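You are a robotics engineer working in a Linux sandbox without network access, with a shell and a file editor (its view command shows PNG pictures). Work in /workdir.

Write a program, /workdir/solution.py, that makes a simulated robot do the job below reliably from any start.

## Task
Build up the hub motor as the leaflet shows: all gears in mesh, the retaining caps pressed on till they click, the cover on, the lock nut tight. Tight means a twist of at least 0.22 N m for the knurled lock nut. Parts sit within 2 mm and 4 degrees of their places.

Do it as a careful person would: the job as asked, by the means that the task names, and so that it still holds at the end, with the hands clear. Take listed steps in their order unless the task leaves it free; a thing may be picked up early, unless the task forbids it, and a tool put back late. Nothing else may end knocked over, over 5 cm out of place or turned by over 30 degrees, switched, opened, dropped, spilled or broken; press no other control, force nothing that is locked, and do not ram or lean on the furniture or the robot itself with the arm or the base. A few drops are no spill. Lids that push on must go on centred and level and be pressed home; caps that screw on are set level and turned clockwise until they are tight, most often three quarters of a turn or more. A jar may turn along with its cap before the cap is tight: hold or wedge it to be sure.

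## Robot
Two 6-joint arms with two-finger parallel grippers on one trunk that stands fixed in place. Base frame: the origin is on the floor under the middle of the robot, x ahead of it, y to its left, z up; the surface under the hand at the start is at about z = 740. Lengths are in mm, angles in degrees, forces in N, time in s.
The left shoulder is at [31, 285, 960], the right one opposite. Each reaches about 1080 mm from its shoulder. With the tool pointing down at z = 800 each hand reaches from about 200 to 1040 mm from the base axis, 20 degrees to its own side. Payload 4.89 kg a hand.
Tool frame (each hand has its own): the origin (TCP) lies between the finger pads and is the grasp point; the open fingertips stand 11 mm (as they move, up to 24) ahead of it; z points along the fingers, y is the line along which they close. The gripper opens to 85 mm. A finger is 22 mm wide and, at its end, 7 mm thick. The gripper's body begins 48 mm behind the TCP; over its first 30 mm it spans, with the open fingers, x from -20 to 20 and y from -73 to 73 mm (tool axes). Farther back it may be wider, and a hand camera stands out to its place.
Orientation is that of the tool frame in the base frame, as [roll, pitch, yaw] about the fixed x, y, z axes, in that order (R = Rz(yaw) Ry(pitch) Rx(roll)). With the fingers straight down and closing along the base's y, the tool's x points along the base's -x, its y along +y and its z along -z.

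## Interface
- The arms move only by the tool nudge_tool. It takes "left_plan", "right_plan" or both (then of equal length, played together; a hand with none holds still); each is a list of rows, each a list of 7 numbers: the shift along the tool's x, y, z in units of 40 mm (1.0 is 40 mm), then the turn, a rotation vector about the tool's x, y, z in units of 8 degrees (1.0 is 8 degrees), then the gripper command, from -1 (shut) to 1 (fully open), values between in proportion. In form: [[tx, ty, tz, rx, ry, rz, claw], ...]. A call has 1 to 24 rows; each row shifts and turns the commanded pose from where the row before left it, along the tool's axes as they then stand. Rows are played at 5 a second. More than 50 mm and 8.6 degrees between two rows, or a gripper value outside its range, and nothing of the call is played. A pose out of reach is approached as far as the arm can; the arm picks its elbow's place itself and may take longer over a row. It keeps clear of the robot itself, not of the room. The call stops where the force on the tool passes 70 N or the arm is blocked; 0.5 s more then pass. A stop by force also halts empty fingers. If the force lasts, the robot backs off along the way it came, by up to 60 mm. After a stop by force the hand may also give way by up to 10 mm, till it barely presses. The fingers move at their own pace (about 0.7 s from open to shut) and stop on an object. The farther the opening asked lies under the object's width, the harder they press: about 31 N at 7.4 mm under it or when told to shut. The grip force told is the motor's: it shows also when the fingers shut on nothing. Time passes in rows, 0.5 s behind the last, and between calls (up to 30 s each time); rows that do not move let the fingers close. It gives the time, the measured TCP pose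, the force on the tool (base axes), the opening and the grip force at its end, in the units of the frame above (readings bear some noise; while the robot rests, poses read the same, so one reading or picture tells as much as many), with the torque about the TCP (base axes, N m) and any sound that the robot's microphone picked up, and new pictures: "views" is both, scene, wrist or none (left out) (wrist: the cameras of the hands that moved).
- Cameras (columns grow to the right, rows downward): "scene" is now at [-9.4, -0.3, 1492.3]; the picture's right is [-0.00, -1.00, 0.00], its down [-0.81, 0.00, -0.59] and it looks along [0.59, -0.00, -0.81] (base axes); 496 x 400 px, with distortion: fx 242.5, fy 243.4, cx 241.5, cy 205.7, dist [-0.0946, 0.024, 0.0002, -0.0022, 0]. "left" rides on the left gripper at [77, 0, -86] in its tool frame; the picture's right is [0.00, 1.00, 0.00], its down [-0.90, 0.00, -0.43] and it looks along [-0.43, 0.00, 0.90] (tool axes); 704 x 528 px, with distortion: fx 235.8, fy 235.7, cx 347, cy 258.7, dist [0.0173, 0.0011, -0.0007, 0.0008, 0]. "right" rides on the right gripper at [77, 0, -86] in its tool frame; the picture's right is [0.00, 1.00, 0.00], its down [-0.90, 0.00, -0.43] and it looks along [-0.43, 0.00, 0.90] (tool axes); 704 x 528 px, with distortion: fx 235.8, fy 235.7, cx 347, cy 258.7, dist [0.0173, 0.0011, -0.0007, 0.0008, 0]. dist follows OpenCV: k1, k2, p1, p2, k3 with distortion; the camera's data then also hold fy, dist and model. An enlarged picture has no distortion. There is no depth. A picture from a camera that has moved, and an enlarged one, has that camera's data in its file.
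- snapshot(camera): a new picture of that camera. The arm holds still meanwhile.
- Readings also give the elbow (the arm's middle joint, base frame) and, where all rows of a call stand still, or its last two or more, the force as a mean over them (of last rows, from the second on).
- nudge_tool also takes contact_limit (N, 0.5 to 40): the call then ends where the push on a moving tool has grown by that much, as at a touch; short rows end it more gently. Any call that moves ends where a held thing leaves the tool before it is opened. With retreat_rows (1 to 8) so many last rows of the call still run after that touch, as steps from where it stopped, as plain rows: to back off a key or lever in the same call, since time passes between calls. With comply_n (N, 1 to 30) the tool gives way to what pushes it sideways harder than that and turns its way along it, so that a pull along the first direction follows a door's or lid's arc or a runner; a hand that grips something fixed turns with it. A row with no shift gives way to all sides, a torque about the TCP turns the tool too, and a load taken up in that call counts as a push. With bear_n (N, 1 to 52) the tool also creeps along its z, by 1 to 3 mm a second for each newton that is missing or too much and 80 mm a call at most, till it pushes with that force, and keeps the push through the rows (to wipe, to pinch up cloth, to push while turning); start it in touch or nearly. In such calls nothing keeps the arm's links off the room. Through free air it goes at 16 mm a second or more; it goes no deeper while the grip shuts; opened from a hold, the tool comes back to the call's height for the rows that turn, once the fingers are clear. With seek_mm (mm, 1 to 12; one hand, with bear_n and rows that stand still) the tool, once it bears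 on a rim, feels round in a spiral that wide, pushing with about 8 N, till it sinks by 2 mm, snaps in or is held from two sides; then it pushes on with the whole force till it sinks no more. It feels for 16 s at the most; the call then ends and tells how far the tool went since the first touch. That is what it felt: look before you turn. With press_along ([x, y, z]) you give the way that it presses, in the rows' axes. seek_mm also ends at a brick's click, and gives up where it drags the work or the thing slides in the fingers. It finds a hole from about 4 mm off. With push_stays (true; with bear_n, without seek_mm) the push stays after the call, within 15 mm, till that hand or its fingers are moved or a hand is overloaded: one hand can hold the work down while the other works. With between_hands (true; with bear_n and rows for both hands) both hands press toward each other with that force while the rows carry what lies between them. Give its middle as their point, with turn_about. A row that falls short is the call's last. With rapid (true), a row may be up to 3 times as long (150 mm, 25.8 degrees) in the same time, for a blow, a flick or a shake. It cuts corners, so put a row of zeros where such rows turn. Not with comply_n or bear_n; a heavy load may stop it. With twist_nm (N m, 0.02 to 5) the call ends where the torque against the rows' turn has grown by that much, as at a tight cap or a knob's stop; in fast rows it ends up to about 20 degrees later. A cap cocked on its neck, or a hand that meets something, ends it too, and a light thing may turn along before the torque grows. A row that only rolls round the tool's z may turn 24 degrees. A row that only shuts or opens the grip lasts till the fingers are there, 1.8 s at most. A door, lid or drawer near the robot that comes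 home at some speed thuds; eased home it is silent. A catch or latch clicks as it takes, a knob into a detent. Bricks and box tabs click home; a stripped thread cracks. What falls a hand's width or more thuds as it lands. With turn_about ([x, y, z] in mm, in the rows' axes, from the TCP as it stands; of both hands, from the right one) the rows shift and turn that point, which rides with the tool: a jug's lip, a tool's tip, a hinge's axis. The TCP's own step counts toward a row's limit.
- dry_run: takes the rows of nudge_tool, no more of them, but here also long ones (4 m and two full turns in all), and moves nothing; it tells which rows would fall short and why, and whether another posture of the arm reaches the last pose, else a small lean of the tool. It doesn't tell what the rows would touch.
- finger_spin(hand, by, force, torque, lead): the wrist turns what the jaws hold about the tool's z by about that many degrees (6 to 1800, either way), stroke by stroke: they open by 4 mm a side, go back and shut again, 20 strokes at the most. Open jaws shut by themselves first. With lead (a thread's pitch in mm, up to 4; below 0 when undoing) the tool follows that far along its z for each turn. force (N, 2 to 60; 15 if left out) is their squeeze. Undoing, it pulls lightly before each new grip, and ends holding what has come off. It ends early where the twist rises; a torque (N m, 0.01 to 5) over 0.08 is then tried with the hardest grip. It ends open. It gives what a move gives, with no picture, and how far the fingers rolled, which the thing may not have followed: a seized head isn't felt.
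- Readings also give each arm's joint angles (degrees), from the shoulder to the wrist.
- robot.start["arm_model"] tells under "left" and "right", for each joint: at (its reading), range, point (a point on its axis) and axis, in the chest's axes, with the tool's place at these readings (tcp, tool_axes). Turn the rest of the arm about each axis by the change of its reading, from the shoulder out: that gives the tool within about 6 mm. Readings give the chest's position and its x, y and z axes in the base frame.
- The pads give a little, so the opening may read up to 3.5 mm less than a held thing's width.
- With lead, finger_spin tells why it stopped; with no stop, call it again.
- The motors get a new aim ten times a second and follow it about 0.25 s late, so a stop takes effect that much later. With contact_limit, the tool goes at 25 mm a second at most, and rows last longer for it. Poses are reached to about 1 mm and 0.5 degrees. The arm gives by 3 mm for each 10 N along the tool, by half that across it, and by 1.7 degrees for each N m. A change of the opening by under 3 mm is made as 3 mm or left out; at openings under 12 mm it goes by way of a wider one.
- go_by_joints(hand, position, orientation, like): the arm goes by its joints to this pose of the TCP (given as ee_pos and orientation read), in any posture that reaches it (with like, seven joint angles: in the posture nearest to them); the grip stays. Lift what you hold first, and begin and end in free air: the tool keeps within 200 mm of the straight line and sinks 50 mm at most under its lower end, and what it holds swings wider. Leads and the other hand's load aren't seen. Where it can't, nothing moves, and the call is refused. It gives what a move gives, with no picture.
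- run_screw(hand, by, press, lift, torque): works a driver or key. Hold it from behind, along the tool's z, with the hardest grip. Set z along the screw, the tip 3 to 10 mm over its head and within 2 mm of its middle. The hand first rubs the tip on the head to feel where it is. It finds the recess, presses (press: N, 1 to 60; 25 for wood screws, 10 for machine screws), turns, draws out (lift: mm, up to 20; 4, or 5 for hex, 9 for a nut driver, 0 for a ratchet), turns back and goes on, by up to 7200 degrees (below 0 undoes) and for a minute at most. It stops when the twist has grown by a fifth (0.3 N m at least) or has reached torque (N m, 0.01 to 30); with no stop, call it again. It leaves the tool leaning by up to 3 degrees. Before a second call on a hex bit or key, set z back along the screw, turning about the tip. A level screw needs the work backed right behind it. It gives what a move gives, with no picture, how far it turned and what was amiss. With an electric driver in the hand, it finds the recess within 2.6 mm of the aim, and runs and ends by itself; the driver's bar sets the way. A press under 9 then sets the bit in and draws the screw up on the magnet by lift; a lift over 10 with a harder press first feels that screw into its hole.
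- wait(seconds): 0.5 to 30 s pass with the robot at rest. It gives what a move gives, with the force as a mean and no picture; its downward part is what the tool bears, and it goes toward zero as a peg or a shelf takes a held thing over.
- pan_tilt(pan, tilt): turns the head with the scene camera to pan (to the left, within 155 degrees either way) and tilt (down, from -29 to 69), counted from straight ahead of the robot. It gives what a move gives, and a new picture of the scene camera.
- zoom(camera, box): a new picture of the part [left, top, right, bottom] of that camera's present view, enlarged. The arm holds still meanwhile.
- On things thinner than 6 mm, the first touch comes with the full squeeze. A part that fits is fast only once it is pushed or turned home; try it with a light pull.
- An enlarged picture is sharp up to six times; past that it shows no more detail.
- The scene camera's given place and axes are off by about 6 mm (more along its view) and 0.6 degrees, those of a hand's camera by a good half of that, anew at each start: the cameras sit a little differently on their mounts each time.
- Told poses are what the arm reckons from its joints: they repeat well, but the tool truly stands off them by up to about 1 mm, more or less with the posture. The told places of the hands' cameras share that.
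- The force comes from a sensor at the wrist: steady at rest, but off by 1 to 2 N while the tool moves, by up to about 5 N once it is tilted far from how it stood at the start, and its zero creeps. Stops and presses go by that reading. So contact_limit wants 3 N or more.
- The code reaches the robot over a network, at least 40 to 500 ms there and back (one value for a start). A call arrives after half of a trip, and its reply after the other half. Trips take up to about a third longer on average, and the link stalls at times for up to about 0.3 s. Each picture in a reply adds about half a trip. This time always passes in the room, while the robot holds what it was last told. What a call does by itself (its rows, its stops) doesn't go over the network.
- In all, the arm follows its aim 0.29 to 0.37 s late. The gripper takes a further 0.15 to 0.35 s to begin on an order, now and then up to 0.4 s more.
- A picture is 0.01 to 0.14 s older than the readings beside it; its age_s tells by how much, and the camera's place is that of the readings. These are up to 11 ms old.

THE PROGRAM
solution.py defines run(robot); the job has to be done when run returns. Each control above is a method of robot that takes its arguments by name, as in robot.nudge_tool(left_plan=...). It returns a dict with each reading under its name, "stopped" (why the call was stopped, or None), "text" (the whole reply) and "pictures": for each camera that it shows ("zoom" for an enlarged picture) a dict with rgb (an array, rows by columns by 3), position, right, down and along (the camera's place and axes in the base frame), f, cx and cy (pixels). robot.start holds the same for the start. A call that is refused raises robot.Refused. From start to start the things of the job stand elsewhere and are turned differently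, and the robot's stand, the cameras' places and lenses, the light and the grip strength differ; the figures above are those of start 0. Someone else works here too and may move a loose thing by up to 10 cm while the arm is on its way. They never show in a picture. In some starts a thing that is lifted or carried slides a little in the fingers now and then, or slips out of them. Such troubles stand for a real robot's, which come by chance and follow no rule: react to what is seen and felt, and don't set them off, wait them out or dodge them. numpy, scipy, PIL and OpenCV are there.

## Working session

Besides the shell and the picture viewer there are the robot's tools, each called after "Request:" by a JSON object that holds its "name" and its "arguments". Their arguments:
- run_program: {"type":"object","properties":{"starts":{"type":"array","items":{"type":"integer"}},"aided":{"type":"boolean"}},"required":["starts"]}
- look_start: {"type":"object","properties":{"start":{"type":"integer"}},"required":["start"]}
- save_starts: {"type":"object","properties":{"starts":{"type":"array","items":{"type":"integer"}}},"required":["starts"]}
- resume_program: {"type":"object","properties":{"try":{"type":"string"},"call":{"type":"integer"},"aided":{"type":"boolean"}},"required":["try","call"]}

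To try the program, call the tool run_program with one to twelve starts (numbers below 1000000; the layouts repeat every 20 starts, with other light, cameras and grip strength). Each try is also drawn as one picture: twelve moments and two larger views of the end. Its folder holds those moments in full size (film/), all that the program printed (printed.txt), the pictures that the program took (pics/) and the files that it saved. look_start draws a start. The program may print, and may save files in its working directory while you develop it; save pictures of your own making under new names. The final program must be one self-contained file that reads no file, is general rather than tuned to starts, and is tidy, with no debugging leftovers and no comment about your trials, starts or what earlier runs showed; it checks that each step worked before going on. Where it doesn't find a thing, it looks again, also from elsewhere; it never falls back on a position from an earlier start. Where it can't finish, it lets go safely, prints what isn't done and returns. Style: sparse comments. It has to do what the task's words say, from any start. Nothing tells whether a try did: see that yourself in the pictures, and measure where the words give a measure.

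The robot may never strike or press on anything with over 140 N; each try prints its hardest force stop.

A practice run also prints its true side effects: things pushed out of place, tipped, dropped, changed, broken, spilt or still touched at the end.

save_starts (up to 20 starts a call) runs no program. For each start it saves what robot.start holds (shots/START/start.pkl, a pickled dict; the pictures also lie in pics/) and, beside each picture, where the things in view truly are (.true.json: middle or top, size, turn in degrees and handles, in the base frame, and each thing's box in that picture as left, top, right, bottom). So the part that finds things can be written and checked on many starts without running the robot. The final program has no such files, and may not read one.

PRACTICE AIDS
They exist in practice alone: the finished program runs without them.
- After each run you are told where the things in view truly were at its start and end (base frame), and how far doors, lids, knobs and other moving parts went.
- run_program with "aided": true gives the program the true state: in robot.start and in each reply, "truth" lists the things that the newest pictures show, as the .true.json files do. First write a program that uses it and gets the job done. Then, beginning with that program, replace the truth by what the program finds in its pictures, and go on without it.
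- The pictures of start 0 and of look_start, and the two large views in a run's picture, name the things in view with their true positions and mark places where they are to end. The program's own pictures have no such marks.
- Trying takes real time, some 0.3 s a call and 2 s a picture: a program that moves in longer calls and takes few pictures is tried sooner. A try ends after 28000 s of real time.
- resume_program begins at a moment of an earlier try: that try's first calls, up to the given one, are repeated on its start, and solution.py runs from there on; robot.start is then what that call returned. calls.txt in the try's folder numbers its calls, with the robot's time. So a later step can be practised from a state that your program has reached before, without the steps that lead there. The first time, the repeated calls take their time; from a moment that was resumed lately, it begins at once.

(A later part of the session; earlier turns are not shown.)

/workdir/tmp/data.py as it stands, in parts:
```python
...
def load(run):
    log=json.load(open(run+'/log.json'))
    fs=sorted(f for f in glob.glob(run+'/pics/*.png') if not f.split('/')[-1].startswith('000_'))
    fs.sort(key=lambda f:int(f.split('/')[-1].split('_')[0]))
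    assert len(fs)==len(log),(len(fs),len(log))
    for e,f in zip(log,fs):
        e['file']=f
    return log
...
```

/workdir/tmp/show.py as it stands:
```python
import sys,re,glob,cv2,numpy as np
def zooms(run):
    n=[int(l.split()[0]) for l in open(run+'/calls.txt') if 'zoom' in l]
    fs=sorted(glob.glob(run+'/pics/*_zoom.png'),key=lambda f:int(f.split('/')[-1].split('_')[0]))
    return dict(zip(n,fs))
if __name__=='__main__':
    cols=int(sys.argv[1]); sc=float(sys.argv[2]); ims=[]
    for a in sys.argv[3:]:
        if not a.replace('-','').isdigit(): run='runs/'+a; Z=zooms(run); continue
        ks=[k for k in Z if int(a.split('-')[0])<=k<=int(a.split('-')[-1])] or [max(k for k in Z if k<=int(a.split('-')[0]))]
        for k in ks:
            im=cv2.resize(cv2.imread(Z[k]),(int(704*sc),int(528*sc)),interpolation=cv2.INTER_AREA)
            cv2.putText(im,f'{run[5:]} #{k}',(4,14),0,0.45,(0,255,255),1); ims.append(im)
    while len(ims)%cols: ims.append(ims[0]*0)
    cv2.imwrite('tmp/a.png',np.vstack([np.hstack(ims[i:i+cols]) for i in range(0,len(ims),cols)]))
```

View /workdir/tmp/a.png

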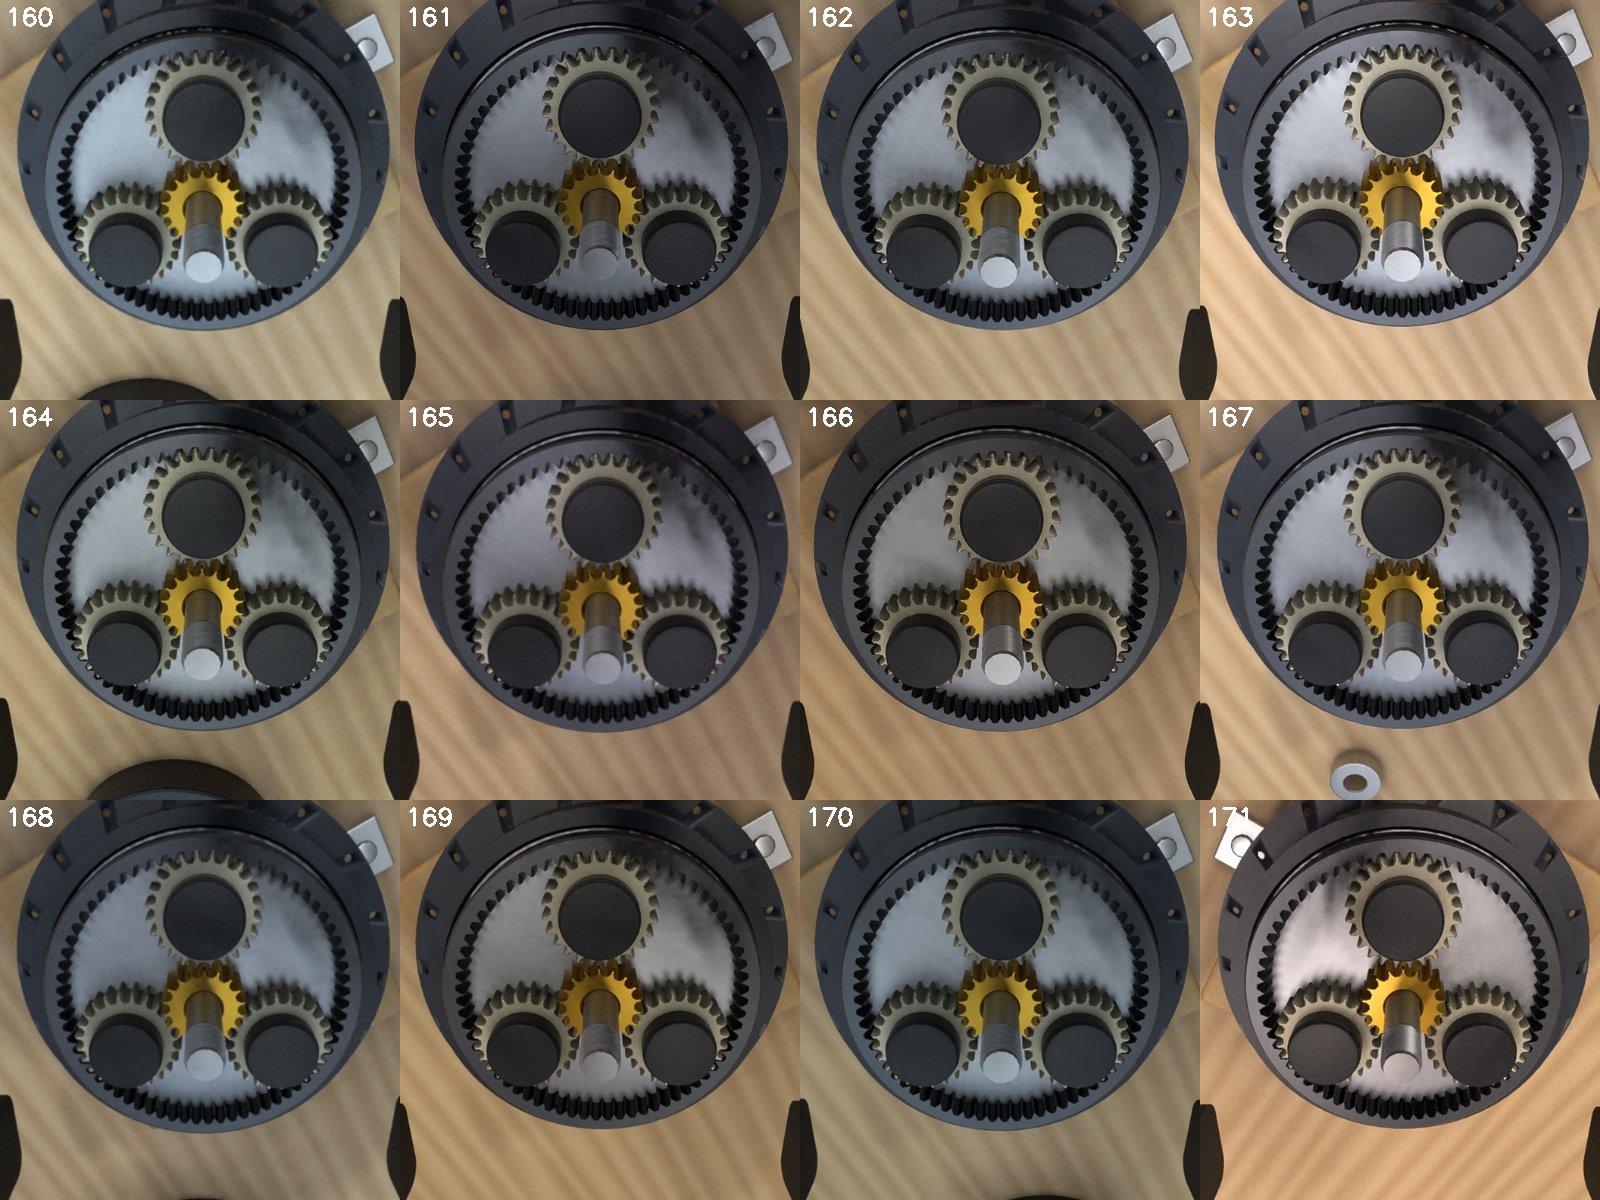

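```bash
cd /workdir && cat > tmp/events.py <<'EOF'
import sys,glob,json
sys.path[:0]=['tmp']
from show import zooms
for run in sorted(glob.glob('runs/'+sys.argv[1])):
    Z=zooms(run); z={c:json.load(open(f[:-4]+'.json'))['position'][2] for c,f in Z.items()}
    look=[c for c in Z if abs(z[c]-983)<3]
    stray=[c for c in Z if abs(z[c]-1086)<4]
    spins=[l.split()[0] for l in open(run+'/calls.txt') if 'finger_spin' in l]
    n=len(open(run+'/calls.txt').readlines())
    print(run[-3:],'look_in',[c for c in look if c>70],'\n    stray',stray,'spins',spins,'calls',n)
EOF
python3 tmp/events.py '036_*'
```

```text
160 look_in [108, 125, 147, 183, 220, 257, 262, 298, 303, 343, 348, 387, 424, 462, 499, 538, 644] 
    stray [] spins ['565', '568', '571'] calls 647
161 look_in [105, 145, 165, 204, 244, 280, 285, 325, 330, 371, 376, 406, 444, 479, 517, 553, 589, 697] 
    stray [124, 126, 128, 130, 396, 398, 400, 402] spins ['618', '621', '624'] calls 700
162 look_in [108, 125, 144, 182, 221, 258, 263, 302, 307, 347, 352, 389, 426, 466, 503, 540, 697] 
    stray [560, 562, 564, 566, 585, 587, 589, 591] spins ['618', '621', '624'] calls 700
163 look_in [103, 119, 139, 176, 214, 276, 281, 318, 323, 359, 364, 404, 443, 483, 519, 555, 660] 
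    stray [234, 236, 238, 240] spins ['581', '584', '587'] calls 663
164 look_in [81, 116, 132, 151, 189, 229, 264, 269, 305, 310, 351, 356, 394, 432, 472, 508, 545, 650] 
    stray [] spins ['571', '574', '577'] calls 653
165 look_in [104, 120, 139, 176, 216, 251, 256, 296, 301, 342, 347, 386, 423, 463, 499, 537, 642] 
    stray [] spins ['563', '566', '569'] calls 645
166 look_in [104, 121, 141, 179, 220, 256, 261, 300, 305, 346, 351, 389, 452, 492, 530, 567, 673] 
    stray [410, 412, 414, 416] spins ['594', '597', '600'] calls 676
167 look_in [103, 119, 123, 139, 176, 213, 250, 255, 292, 297, 345, 350, 391, 428, 465, 501, 540, 556, 644] 
    stray [] spins ['566', '569', '572'] calls 647
168 look_in [105, 121, 140, 178, 217, 253, 258, 296, 301, 343, 348, 396, 433, 472, 508, 544, 649] 
    stray [] spins ['570', '573', '576'] calls 652
169 look_in [105, 121, 142, 205, 245, 294, 299, 337, 342, 381, 386, 426, 462, 505, 540, 576, 681] 
    stray [163, 165, 167, 169] spins ['602', '605', '608'] calls 684
170 look_in [104, 121, 140, 178, 217, 253, 258, 296, 301, 344, 349, 387, 425, 464, 501, 538, 645] 
    stray [] spins ['566', '569', '572'] calls 648
171 look_in [105, 121, 140, 179, 218, 256, 261, 298, 303, 335, 374, 379, 418, 453, 500, 544, 580, 711] 
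    stray [325, 327, 329, 331, 599, 601, 603, 605] spins ['632', '635', '638'] calls 714
```

```bash
cd /workdir && python3 tmp/show.py 4 0.55 036_start162 258 036_start163 276 036_start166 256 036_start167 119 556 036_start161 124 396 036_start162 560 585 036_start163 234 036_start166 410 036_start169 163 036_start171 325 599 036_start164 81 036_start171 711
```

```text
(no output)
```

View /workdir/tmp/a.png

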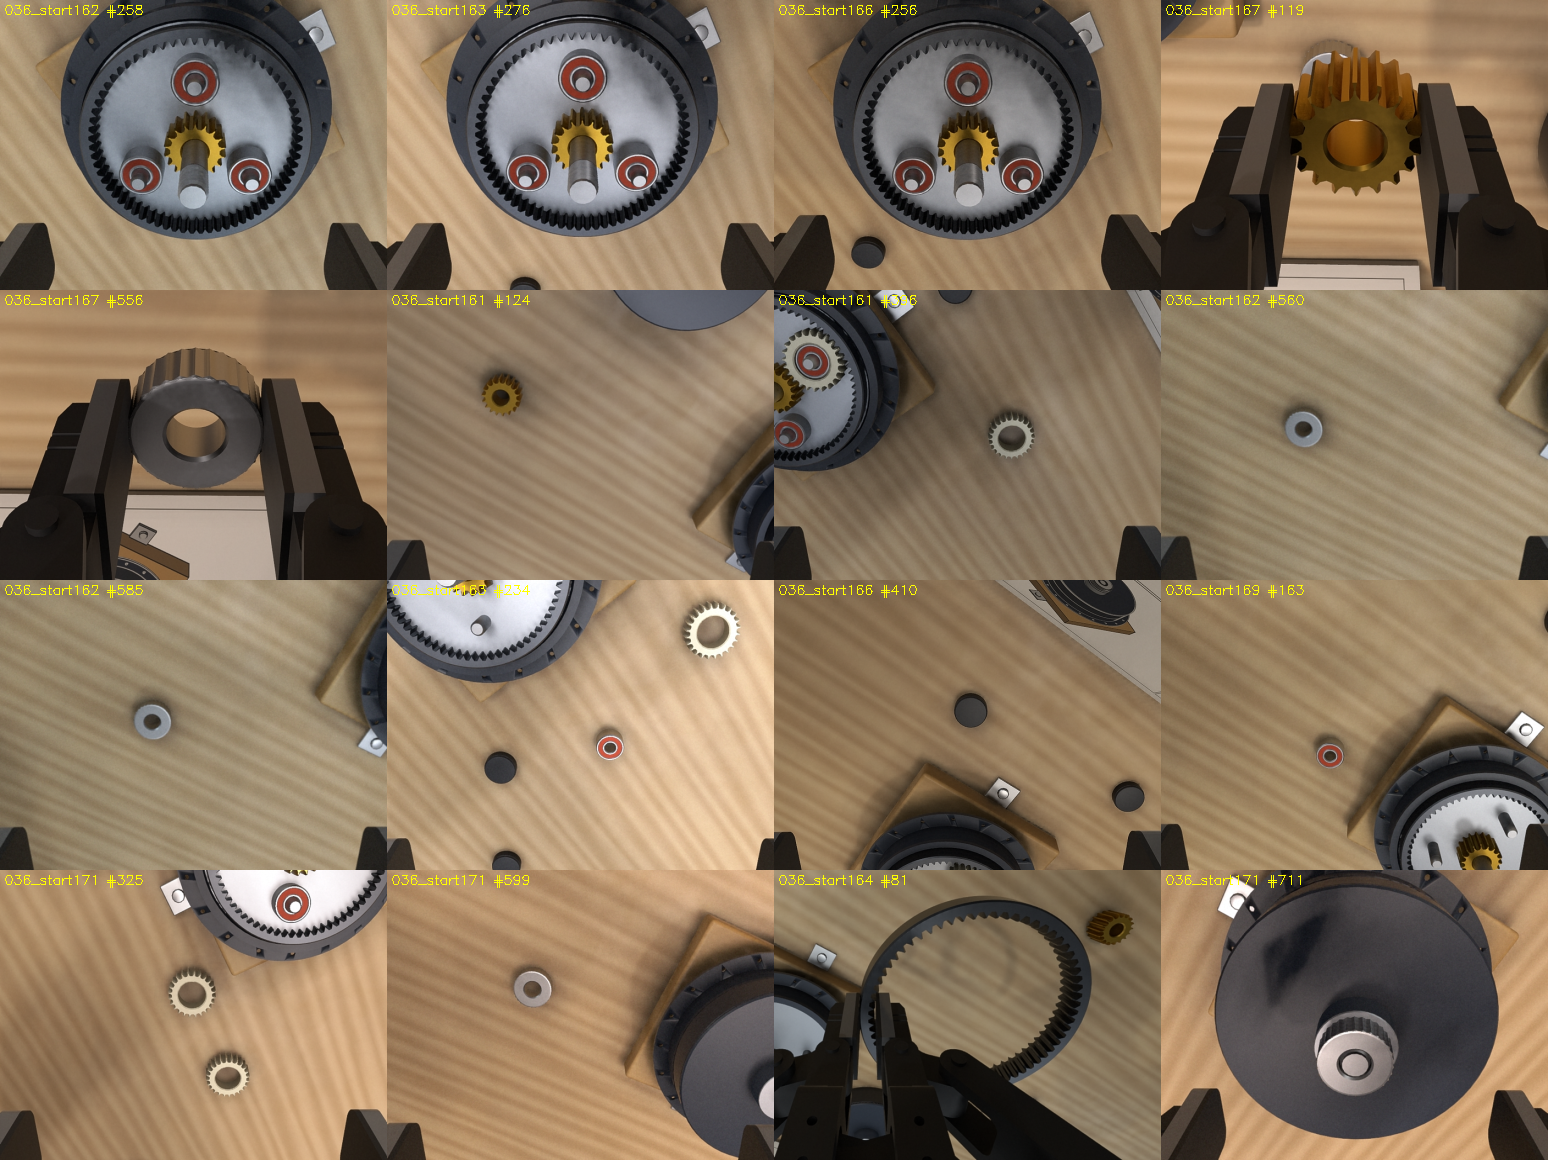

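```bash
cd /workdir && cp solution.py tmp/final_036.py && ls dev && cat dev/mk.py && for f in dev/x_*nut*.py dev/x_*wring*.py dev/x_*torq*.py; do [ -f $f ] && echo "== $f" && cat $f; done | head -120; tail -8 runs/036_start160/calls.txt
```

```text
a2_stray.py
a_vision.py
b_motion.py
base0.py
c_task.py
c_task_old.py
fit0.py
mk.py
t1.py
t2.py
t3.py
t4.py
t5.py
v0.py
v1.py
x_drops.py
x_faults.py
x_near.py
x_nut.py
x_nut_base.py
x_reach.py
z_debug.py
"""python3 dev/mk.py FILE : dev build + FILE appended (FILE defines run)"""
import sys
s=''.join(open(f'dev/{n}.py').read() for n in ['a_vision','a2_stray','b_motion','c_task','z_debug'])+'''

class Resumed(Counted):
    def __init__(self, robot):
        super().__init__(robot)
        self.start = dict(robot.nudge_tool(left_plan=[[0] * 6 + [CLAWS[0]]], right_plan=[[0] * 6 + [CLAWS[1]]], views='both'))
'''+open(sys.argv[1]).read()
open('solution.py','w').write(s); compile(s,'s','exec')
== dev/x_nut.py

CLAWS = (0.05, 1)
def run(robot):
    robot = Resumed(robot)
    arm = Arm(robot, 'left'); arm.claw = 0.05
    def truth():
        return [t for t in robot.snapshot(camera='left')['truth'] if 'nut' in t['name']][0]
    nut = lambda: truth()['yaw']
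    c = np.r_[arm.pos[:2], 872.3]
    def sweep(n, d, limit=9):
        arm.move(c, 30, settle=2)
        free = np.mean([arm.read(robot.wait(seconds=0.5))['left_wrist_torque'][2] for _ in range(4)]); n0 = nut()
        arm.grip(0); out = []
        for _ in range(n):
            arm.play([[0, 0, 0, 0, 0, d / 8, -1]] + arm.still(1), views='wrist')
            t = [t for t in arm.reply['truth'] if 'nut' in t['name']][0]
            out.append(f"{t['yaw']:.0f}:{100 * (arm.torque[2] - free):.0f}")
        arm.grip(42)
        print(d, 'from', n0, ' '.join(out), 'end', nut(), arm.heard)
    def spin(**kw):
        arm.move(c, arm.yaw, settle=2)
        r = arm.read(robot.finger_spin(hand='left', **kw)); print('spin', kw, r['stopped'], r.get('fingers rolled'), r.get('strokes'), nut())
    def stroke(d, n, **kw):
        arm.move(c, 60, settle=2); arm.grip(0)
        arm.play([[0, 0, 0, 0, 0, d / 8, -1]] * n + arm.still(2), **kw); t = arm.torque[2]
        arm.grip(42); return f'{nut():.0f}({t:.2f})'
    c = np.array([555.5, -50.3, 872.0])
    c = np.array([606.3, -49.7, 872.1])
    print(nut())
    for lim in (0.3, 0.36, 0.42, 0.42, 0.5, 0.5):
        arm.move(c, 60, settle=2); arm.grip(0)
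        done = arm.play([[0, 0, 0, 0, 0, 2 / 8, -1]] * 48, twist_nm=lim); y = arm.yaw; t = arm.torque[2]
        arm.grip(42); print(lim, done, round(60 - y), t, nut(), end=' | ')
    print([stroke(2, 48) for _ in range(16)], arm.heard)
== dev/x_nut_base.py

CLAWS = (0.05, 1)
def run(robot):
    robot = Resumed(robot)
    arm = Arm(robot, 'left'); arm.claw = 0.05
    def truth():
        return [t for t in robot.snapshot(camera='left')['truth'] if 'nut' in t['name']][0]
    nut = lambda: truth()['yaw']
    c = np.r_[arm.pos[:2], 872.3]
    def sweep(n, d, limit=9):
        arm.move(c, 30, settle=2)
        free = np.mean([arm.read(robot.wait(seconds=0.5))['left_wrist_torque'][2] for _ in range(4)]); n0 = nut()
        arm.grip(0); out = []
        for _ in range(n):
            arm.play([[0, 0, 0, 0, 0, d / 8, -1]] + arm.still(1), views='wrist')
            t = [t for t in arm.reply['truth'] if 'nut' in t['name']][0]
            out.append(f"{t['yaw']:.0f}:{100 * (arm.torque[2] - free):.0f}")
        arm.grip(42)
        print(d, 'from', n0, ' '.join(out), 'end', nut(), arm.heard)
    def spin(**kw):
        arm.move(c, arm.yaw, settle=2)
        r = arm.read(robot.finger_spin(hand='left', **kw)); print('spin', kw, r['stopped'], r.get('fingers rolled'), r.get('strokes'), nut())
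    def stroke(d, n, **kw):
        arm.move(c, 60, settle=2); arm.grip(0)
        arm.play([[0, 0, 0, 0, 0, d / 8, -1]] * n + arm.still(2), **kw); t = arm.torque[2]
        arm.grip(42); return f'{nut():.0f}({t:.2f})'
    c = np.array([555.5, -50.3, 872.0])
640 1273.5 s nudge_tool
641 1275.8 s nudge_tool
642 1277.3 s nudge_tool
643 1279.4 s nudge_tool
644 1279.5 s zoom
645 1280.5 s nudge_tool
646 1284.0 s nudge_tool
647 1284.9 s nudge_tool
```

```bash
cd /workdir && cat > tmp/measure_nut.py <<'EOF'
import numpy as np
def run(robot):
    r = robot.wait(seconds=0.5)
    side = min(('left', 'right'), key=lambda s: r[s + '_ee_pos'][2])
    def play(rows, **kw): return robot.nudge_tool(**{side + '_plan': rows}, **kw)
    def nut(r): return [t['yaw'] for t in r['truth'] if 'nut' in t['name']][0]
    def torque(): return np.mean([robot.wait(seconds=0.5)[side + '_wrist_torque'][2] for _ in range(3)])
    first = nut(play([[0] * 6 + [0]] * 3, views='wrist'))
    play([[0, 0, 25.8 / 40 / 5, 0, 0, 0, 0]] * 5 + [[0] * 6 + [0]] * 2)
    free = torque()
    r = play([[0] * 6 + [-1]] * 4)
    out = []
    for _ in range(24):
        r = play([[0, 0, 0, 0, 0, 0.75 / 8, -1], [0] * 6 + [-1]], views='wrist')
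        out.append(f'{nut(r) - first:.0f}:{100 * (torque() - free):.0f}')
    print(side, 'grip', r[side + '_grasp_force'], 'nut turn deg : twist cN m', ' '.join(out), r.get('heard'))
    play([[0] * 6 + [0]] * 4)
    play([[0, 0, -0.5, 0, 0, 0, 0]] * 3)
EOF
cp tmp/measure_nut.py solution.py
```

```text
(no output)
```

Request:
{"name": "resume_program", "arguments": {"try": "036_start160", "call": 644, "aided": true}}

```text
start 160: the program ran to its end; ended at 1400 s after 105 calls; force stops 0; side effects: none; picture: runs/037_start160/film.png
truly, at the start (base frame, mm): ring gear middle [424.0, 107.0, 746.0], turned -1.0 degrees; sun gear middle [438.0, 304.0, 749.0], turned 56.0 degrees; ball bearing middle [674.0, 48.0, 746.0], turned 105.0 degrees; planet gear middle [661.0, -352.0, 747.0], turned -86.0 degrees; ball bearing middle [431.0, 14.0, 746.0], turned -29.0 degrees; planet gear middle [722.0, -102.0, 747.0], turned -79.0 degrees; ball bearing middle [417.0, -95.0, 746.0], turned 53.0 degrees; planet gear middle [696.0, -30.0, 747.0], turned 156.0 degrees; side cover middle [690.0, 166.0, 760.0], turned -89.0 degrees; retaining cap middle [499.0, -309.0, 744.0], turned 130.0 degrees; retaining cap middle [563.0, -135.0, 744.0], turned -41.0 degrees; retaining cap middle [698.0, -267.0, 744.0], turned -16.0 degrees; knurled lock nut middle [460.0, 384.0, 746.0], turned 40.0 degrees; leaflet middle [870.0, -40.0, 873.0], turned -90.0 degrees
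truly, at the end (base frame, mm): side cover middle [556.0, 0.0, 825.0], turned -89.0 degrees; knurled lock nut middle [556.0, 0.0, 852.0], turned 13.0 degrees; leaflet middle [870.0, -40.0, 873.0], turned -90.0 degrees; battery cell middle [541.0, -720.0, 781.0], turned -90.0 degrees; battery cell middle [591.0, -720.0, 781.0], turned -90.0 degrees; battery cell middle [541.0, -770.0, 781.0], turned -90.0 degrees; battery cell middle [591.0, -770.0, 781.0], turned -90.0 degrees
left grip 39.6 nut turn deg : twist cN m 0:-7 0:17 0:-6 0:-3 0:-12 0:-8 1:-8 1:-2 1:5 1:-6 1:5 1:-4 1:-1 0:6 0:3 0:7 0:13 0:15 0:14 0:10 0:17 0:3 0:10 0:8 None
```

```bash
cd /workdir && cat > tmp/measure_nut.py <<'EOF'
import numpy as np
def run(robot):
    r = robot.wait(seconds=0.5)
    side = min(('left', 'right'), key=lambda s: r[s + '_ee_pos'][2])
    z0 = r[side + '_ee_pos'][2] - 25.8
    def play(rows, **kw): return robot.nudge_tool(**{side + '_plan': rows}, **kw)
    def nut(r): return [t['yaw'] for t in r['truth'] if 'nut' in t['name']][0]
    r = play([[0] * 6 + [0]] * 3, views='wrist'); first = nut(r)
    for torque in (0.22, 0.25, 0.3, 0.35, 0.4):
        play([[0, 0, (r[side + '_ee_pos'][2] - z0) / 200, 0, 0, 0, 0]] * 5 + [[0] * 6 + [0]] * 2)
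        s = robot.finger_spin(hand=side, by=120, torque=torque, force=20, lead=1.25)
        r = play([[0] * 6 + [0]] * 2, views='wrist')
        print(torque, '| nut turned', round(nut(r) - first, 1), '| rolled', s.get('fingers rolled'), '|', s['stopped'], s.get('heard'))
    play([[0, 0, -0.5, 0, 0, 0, 0]] * 3)
EOF
cp tmp/measure_nut.py solution.py
```

```text
(no output)
```

Request:
{"name": "resume_program", "arguments": {"try": "036_start160", "call": 644, "aided": true}}

```text
start 160: the program ran to its end; ended at 1366 s after 18 calls; force stops 0; side effects: none; picture: runs/038_start160/film.png
truly, at the start (base frame, mm): ring gear middle [424.0, 107.0, 746.0], turned -1.0 degrees; sun gear middle [438.0, 304.0, 749.0], turned 56.0 degrees; ball bearing middle [674.0, 48.0, 746.0], turned 105.0 degrees; planet gear middle [661.0, -352.0, 747.0], turned -86.0 degrees; ball bearing middle [431.0, 14.0, 746.0], turned -29.0 degrees; planet gear middle [722.0, -102.0, 747.0], turned -79.0 degrees; ball bearing middle [417.0, -95.0, 746.0], turned 53.0 degrees; planet gear middle [696.0, -30.0, 747.0], turned 156.0 degrees; side cover middle [690.0, 166.0, 760.0], turned -89.0 degrees; retaining cap middle [499.0, -309.0, 744.0], turned 130.0 degrees; retaining cap middle [563.0, -135.0, 744.0], turned -41.0 degrees; retaining cap middle [698.0, -267.0, 744.0], turned -16.0 degrees; knurled lock nut middle [460.0, 384.0, 746.0], turned 40.0 degrees; leaflet middle [870.0, -40.0, 873.0], turned -90.0 degrees
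truly, at the end (base frame, mm): side cover middle [556.0, 0.0, 825.0], turned -89.0 degrees; knurled lock nut middle [556.0, 0.0, 852.0], turned 14.0 degrees; leaflet middle [870.0, -40.0, 873.0], turned -90.0 degrees; battery cell middle [541.0, -720.0, 781.0], turned -90.0 degrees; battery cell middle [591.0, -720.0, 781.0], turned -90.0 degrees; battery cell middle [541.0, -770.0, 781.0], turned -90.0 degrees; battery cell middle [591.0, -770.0, 781.0], turned -90.0 degrees
0.22 | nut turned 1.0 | rolled 0.0 | the twist at the wrist rose to the torque asked for None
0.25 | nut turned 1.0 | rolled 0.0 | the twist at the wrist rose to the torque asked for None
0.3 | nut turned 1.0 | rolled 0.0 | the twist at the wrist rose to the torque asked for None
0.35 | nut turned 1.0 | rolled 0.0 | the twist at the wrist rose to the torque asked for None
0.4 | nut turned 1.0 | rolled 0.0 | the twist at the wrist rose to the torque asked for None
```

Request:
{"name": "resume_program", "arguments": {"try": "036_start162", "call": 697, "aided": true}}

```text
start 162: the program ran to its end; ended at 1784 s after 18 calls; force stops 0; side effects: none; picture: runs/039_start162/film.png
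truly, at the start (base frame, mm): ring gear middle [454.0, 121.0, 746.0], turned 80.0 degrees; sun gear middle [709.0, 40.0, 749.0], turned 143.0 degrees; ball bearing middle [502.0, -344.0, 746.0], turned 32.0 degrees; planet gear middle [373.0, -151.0, 747.0], turned -4.0 degrees; ball bearing middle [681.0, -39.0, 746.0], turned -68.0 degrees; planet gear middle [473.0, -277.0, 747.0], turned 89.0 degrees; ball bearing middle [496.0, -141.0, 746.0], turned -16.0 degrees; planet gear middle [590.0, -158.0, 747.0], turned 26.0 degrees; side cover middle [746.0, 298.0, 760.0], turned -143.0 degrees; retaining cap middle [653.0, -237.0, 744.0], turned 48.0 degrees; retaining cap middle [650.0, -136.0, 744.0], turned -108.0 degrees; retaining cap middle [697.0, -298.0, 744.0], turned -142.0 degrees; knurled lock nut middle [358.0, 244.0, 746.0], turned 20.0 degrees
truly, at the end (base frame, mm): side cover middle [556.0, 0.0, 825.0], turned -143.0 degrees; knurled lock nut middle [556.0, 0.0, 852.0], turned 1.0 degrees; leaflet middle [880.0, -59.0, 873.0], turned -89.0 degrees; battery cell middle [541.0, -720.0, 781.0], turned -90.0 degrees; battery cell middle [591.0, -720.0, 781.0], turned -90.0 degrees; battery cell middle [541.0, -770.0, 781.0], turned -90.0 degrees; battery cell middle [591.0, -770.0, 781.0], turned -90.0 degrees
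0.22 | nut turned 0.0 | rolled 1.0 | the twist at the wrist rose to the torque asked for None
0.25 | nut turned 0.0 | rolled 0.0 | the twist at the wrist rose to the torque asked for None
0.3 | nut turned 0.0 | rolled 110.0 | the twist at the wrist rose to the torque asked for None
0.35 | nut turned 0.0 | rolled 120.0 | None None
0.4 | nut turned 0.0 | rolled 120.0 | None None
```

Request:
{"name": "resume_program", "arguments": {"try": "036_start165", "call": 642, "aided": true}}

```text
start 165: the program ran to its end; ended at 1401 s after 18 calls; force stops 0; side effects: none; picture: runs/040_start165/film.png
truly, at the start (base frame, mm): ring gear middle [517.0, 60.0, 746.0], turned 151.0 degrees; sun gear middle [617.0, 190.0, 749.0], turned 60.0 degrees; ball bearing middle [758.0, -189.0, 746.0], turned 103.0 degrees; planet gear middle [680.0, -301.0, 747.0], turned -66.0 degrees; ball bearing middle [587.0, -234.0, 746.0], turned -168.0 degrees; planet gear middle [800.0, -18.0, 747.0], turned 157.0 degrees; ball bearing middle [656.0, -157.0, 746.0], turned 37.0 degrees; planet gear middle [756.0, -387.0, 747.0], turned 26.0 degrees; side cover middle [761.0, 179.0, 760.0], turned -178.0 degrees; retaining cap middle [784.0, -332.0, 744.0], turned 0.0 degrees; retaining cap middle [498.0, -343.0, 744.0], turned 119.0 degrees; retaining cap middle [555.0, -305.0, 744.0], turned -120.0 degrees; knurled lock nut middle [551.0, 217.0, 746.0], turned -129.0 degrees; battery cell middle [641.0, -770.0, 781.0], turned -90.0 degrees; battery cell middle [691.0, -770.0, 781.0], turned -90.0 degrees
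truly, at the end (base frame, mm): side cover middle [657.0, -50.0, 825.0], turned -178.0 degrees; knurled lock nut middle [656.0, -50.0, 852.0], turned 149.0 degrees; leaflet middle [972.0, -88.0, 873.0], turned -89.0 degrees
0.22 | nut turned 0.0 | rolled 0.0 | the twist at the wrist rose to the torque asked for None
0.25 | nut turned 0.0 | rolled 0.0 | the twist at the wrist rose to the torque asked for None
0.3 | nut turned 0.0 | rolled 68.0 | the twist at the wrist rose to the torque asked for None
0.35 | nut turned 0.0 | rolled 36.0 | the twist at the wrist rose to the torque asked for None
0.4 | nut turned 0.0 | rolled 120.0 | None None
```

Request:
{"name": "resume_program", "arguments": {"try": "036_start171", "call": 711, "aided": true}}

```text
start 171: the program ran to its end; ended at 1504 s after 18 calls; force stops 0; side effects: none; picture: runs/041_start171/film.png
truly, at the start (base frame, mm): ring gear middle [578.0, 112.0, 746.0], turned 19.0 degrees; sun gear middle [701.0, 317.0, 749.0], turned 72.0 degrees; ball bearing middle [751.0, -337.0, 746.0], turned -21.0 degrees; planet gear middle [494.0, -204.0, 747.0], turned 55.0 degrees; ball bearing middle [752.0, -260.0, 746.0], turned -151.0 degrees; planet gear middle [611.0, -151.0, 747.0], turned 163.0 degrees; ball bearing middle [590.0, -215.0, 746.0], turned 20.0 degrees; planet gear middle [766.0, -32.0, 747.0], turned -44.0 degrees; side cover middle [764.0, 155.0, 760.0], turned -111.0 degrees; retaining cap middle [485.0, 6.0, 744.0], turned -43.0 degrees; retaining cap middle [751.0, -165.0, 744.0], turned -86.0 degrees; retaining cap middle [367.0, -277.0, 744.0], turned 155.0 degrees; knurled lock nut middle [534.0, 282.0, 746.0], turned -33.0 degrees
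truly, at the end (base frame, mm): side cover middle [606.0, -50.0, 825.0], turned -111.0 degrees; knurled lock nut middle [606.0, -50.0, 852.0], turned -108.0 degrees; leaflet middle [924.0, -155.0, 873.0], turned -90.0 degrees; battery cell middle [591.0, -770.0, 781.0], turned -90.0 degrees
0.22 | nut turned 0.0 | rolled 1.0 | the twist at the wrist rose to the torque asked for None
0.25 | nut turned 0.0 | rolled 0.0 | the twist at the wrist rose to the torque asked for None
0.3 | nut turned 0.0 | rolled 120.0 | None None
0.35 | nut turned 0.0 | rolled 120.0 | None None
0.4 | nut turned -1.0 | rolled 120.0 | None None
```

```bash
cd /workdir && cp tmp/final_036.py solution.py && cmp solution.py runs/036_start160/solution.py && echo identical && python3 tmp/lint.py && grep -nE "open\(|truth|imwrite|savez|pickle|sleep" solution.py; grep -c print solution.py
```

```text
identical
never read ['run', '_']
undefined []
attrs w/o store []
2
```

View /workdir/runs/036_start171/film.png

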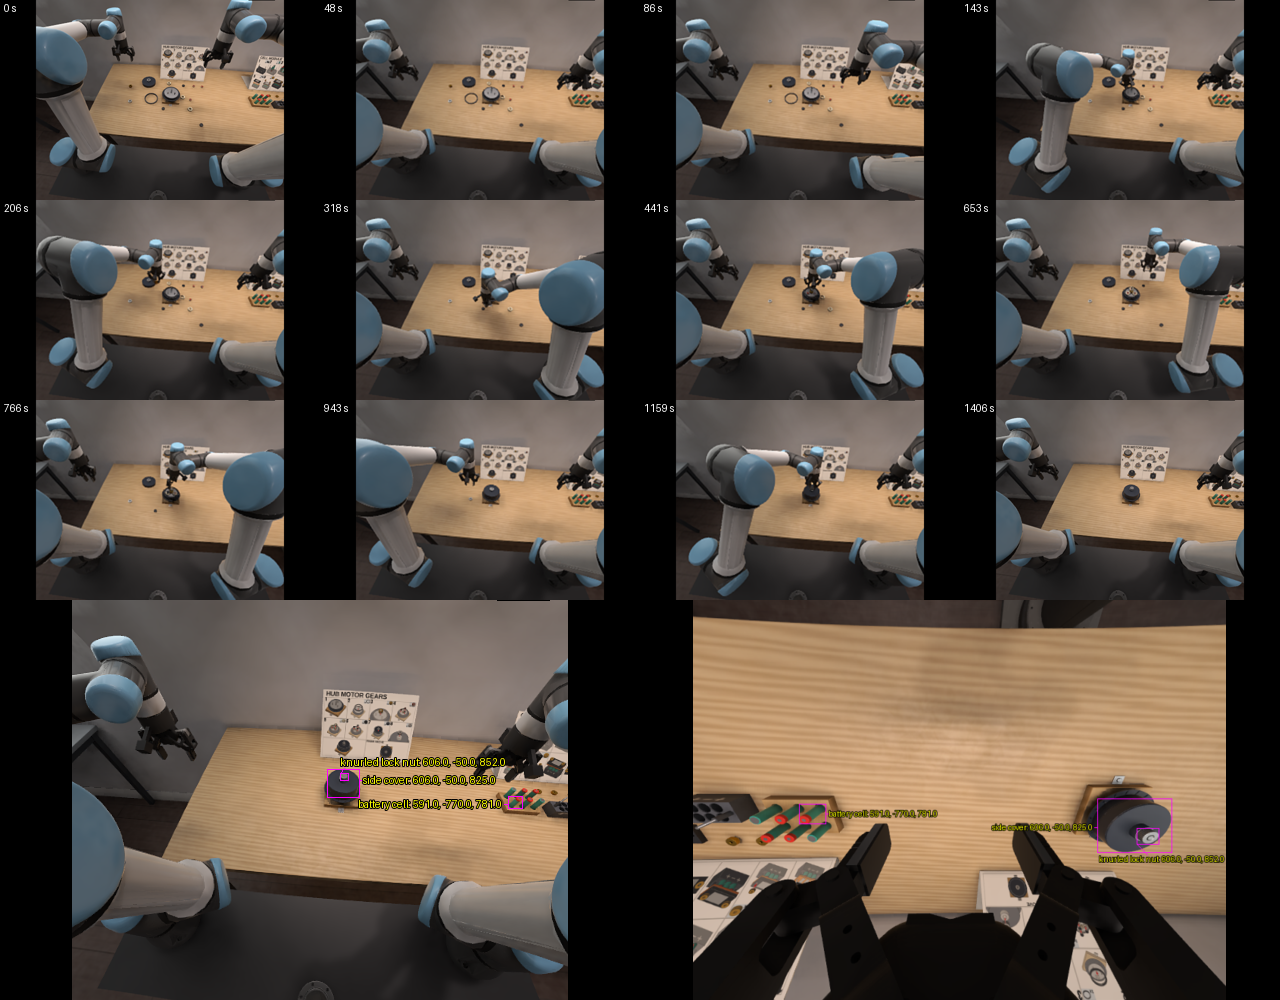

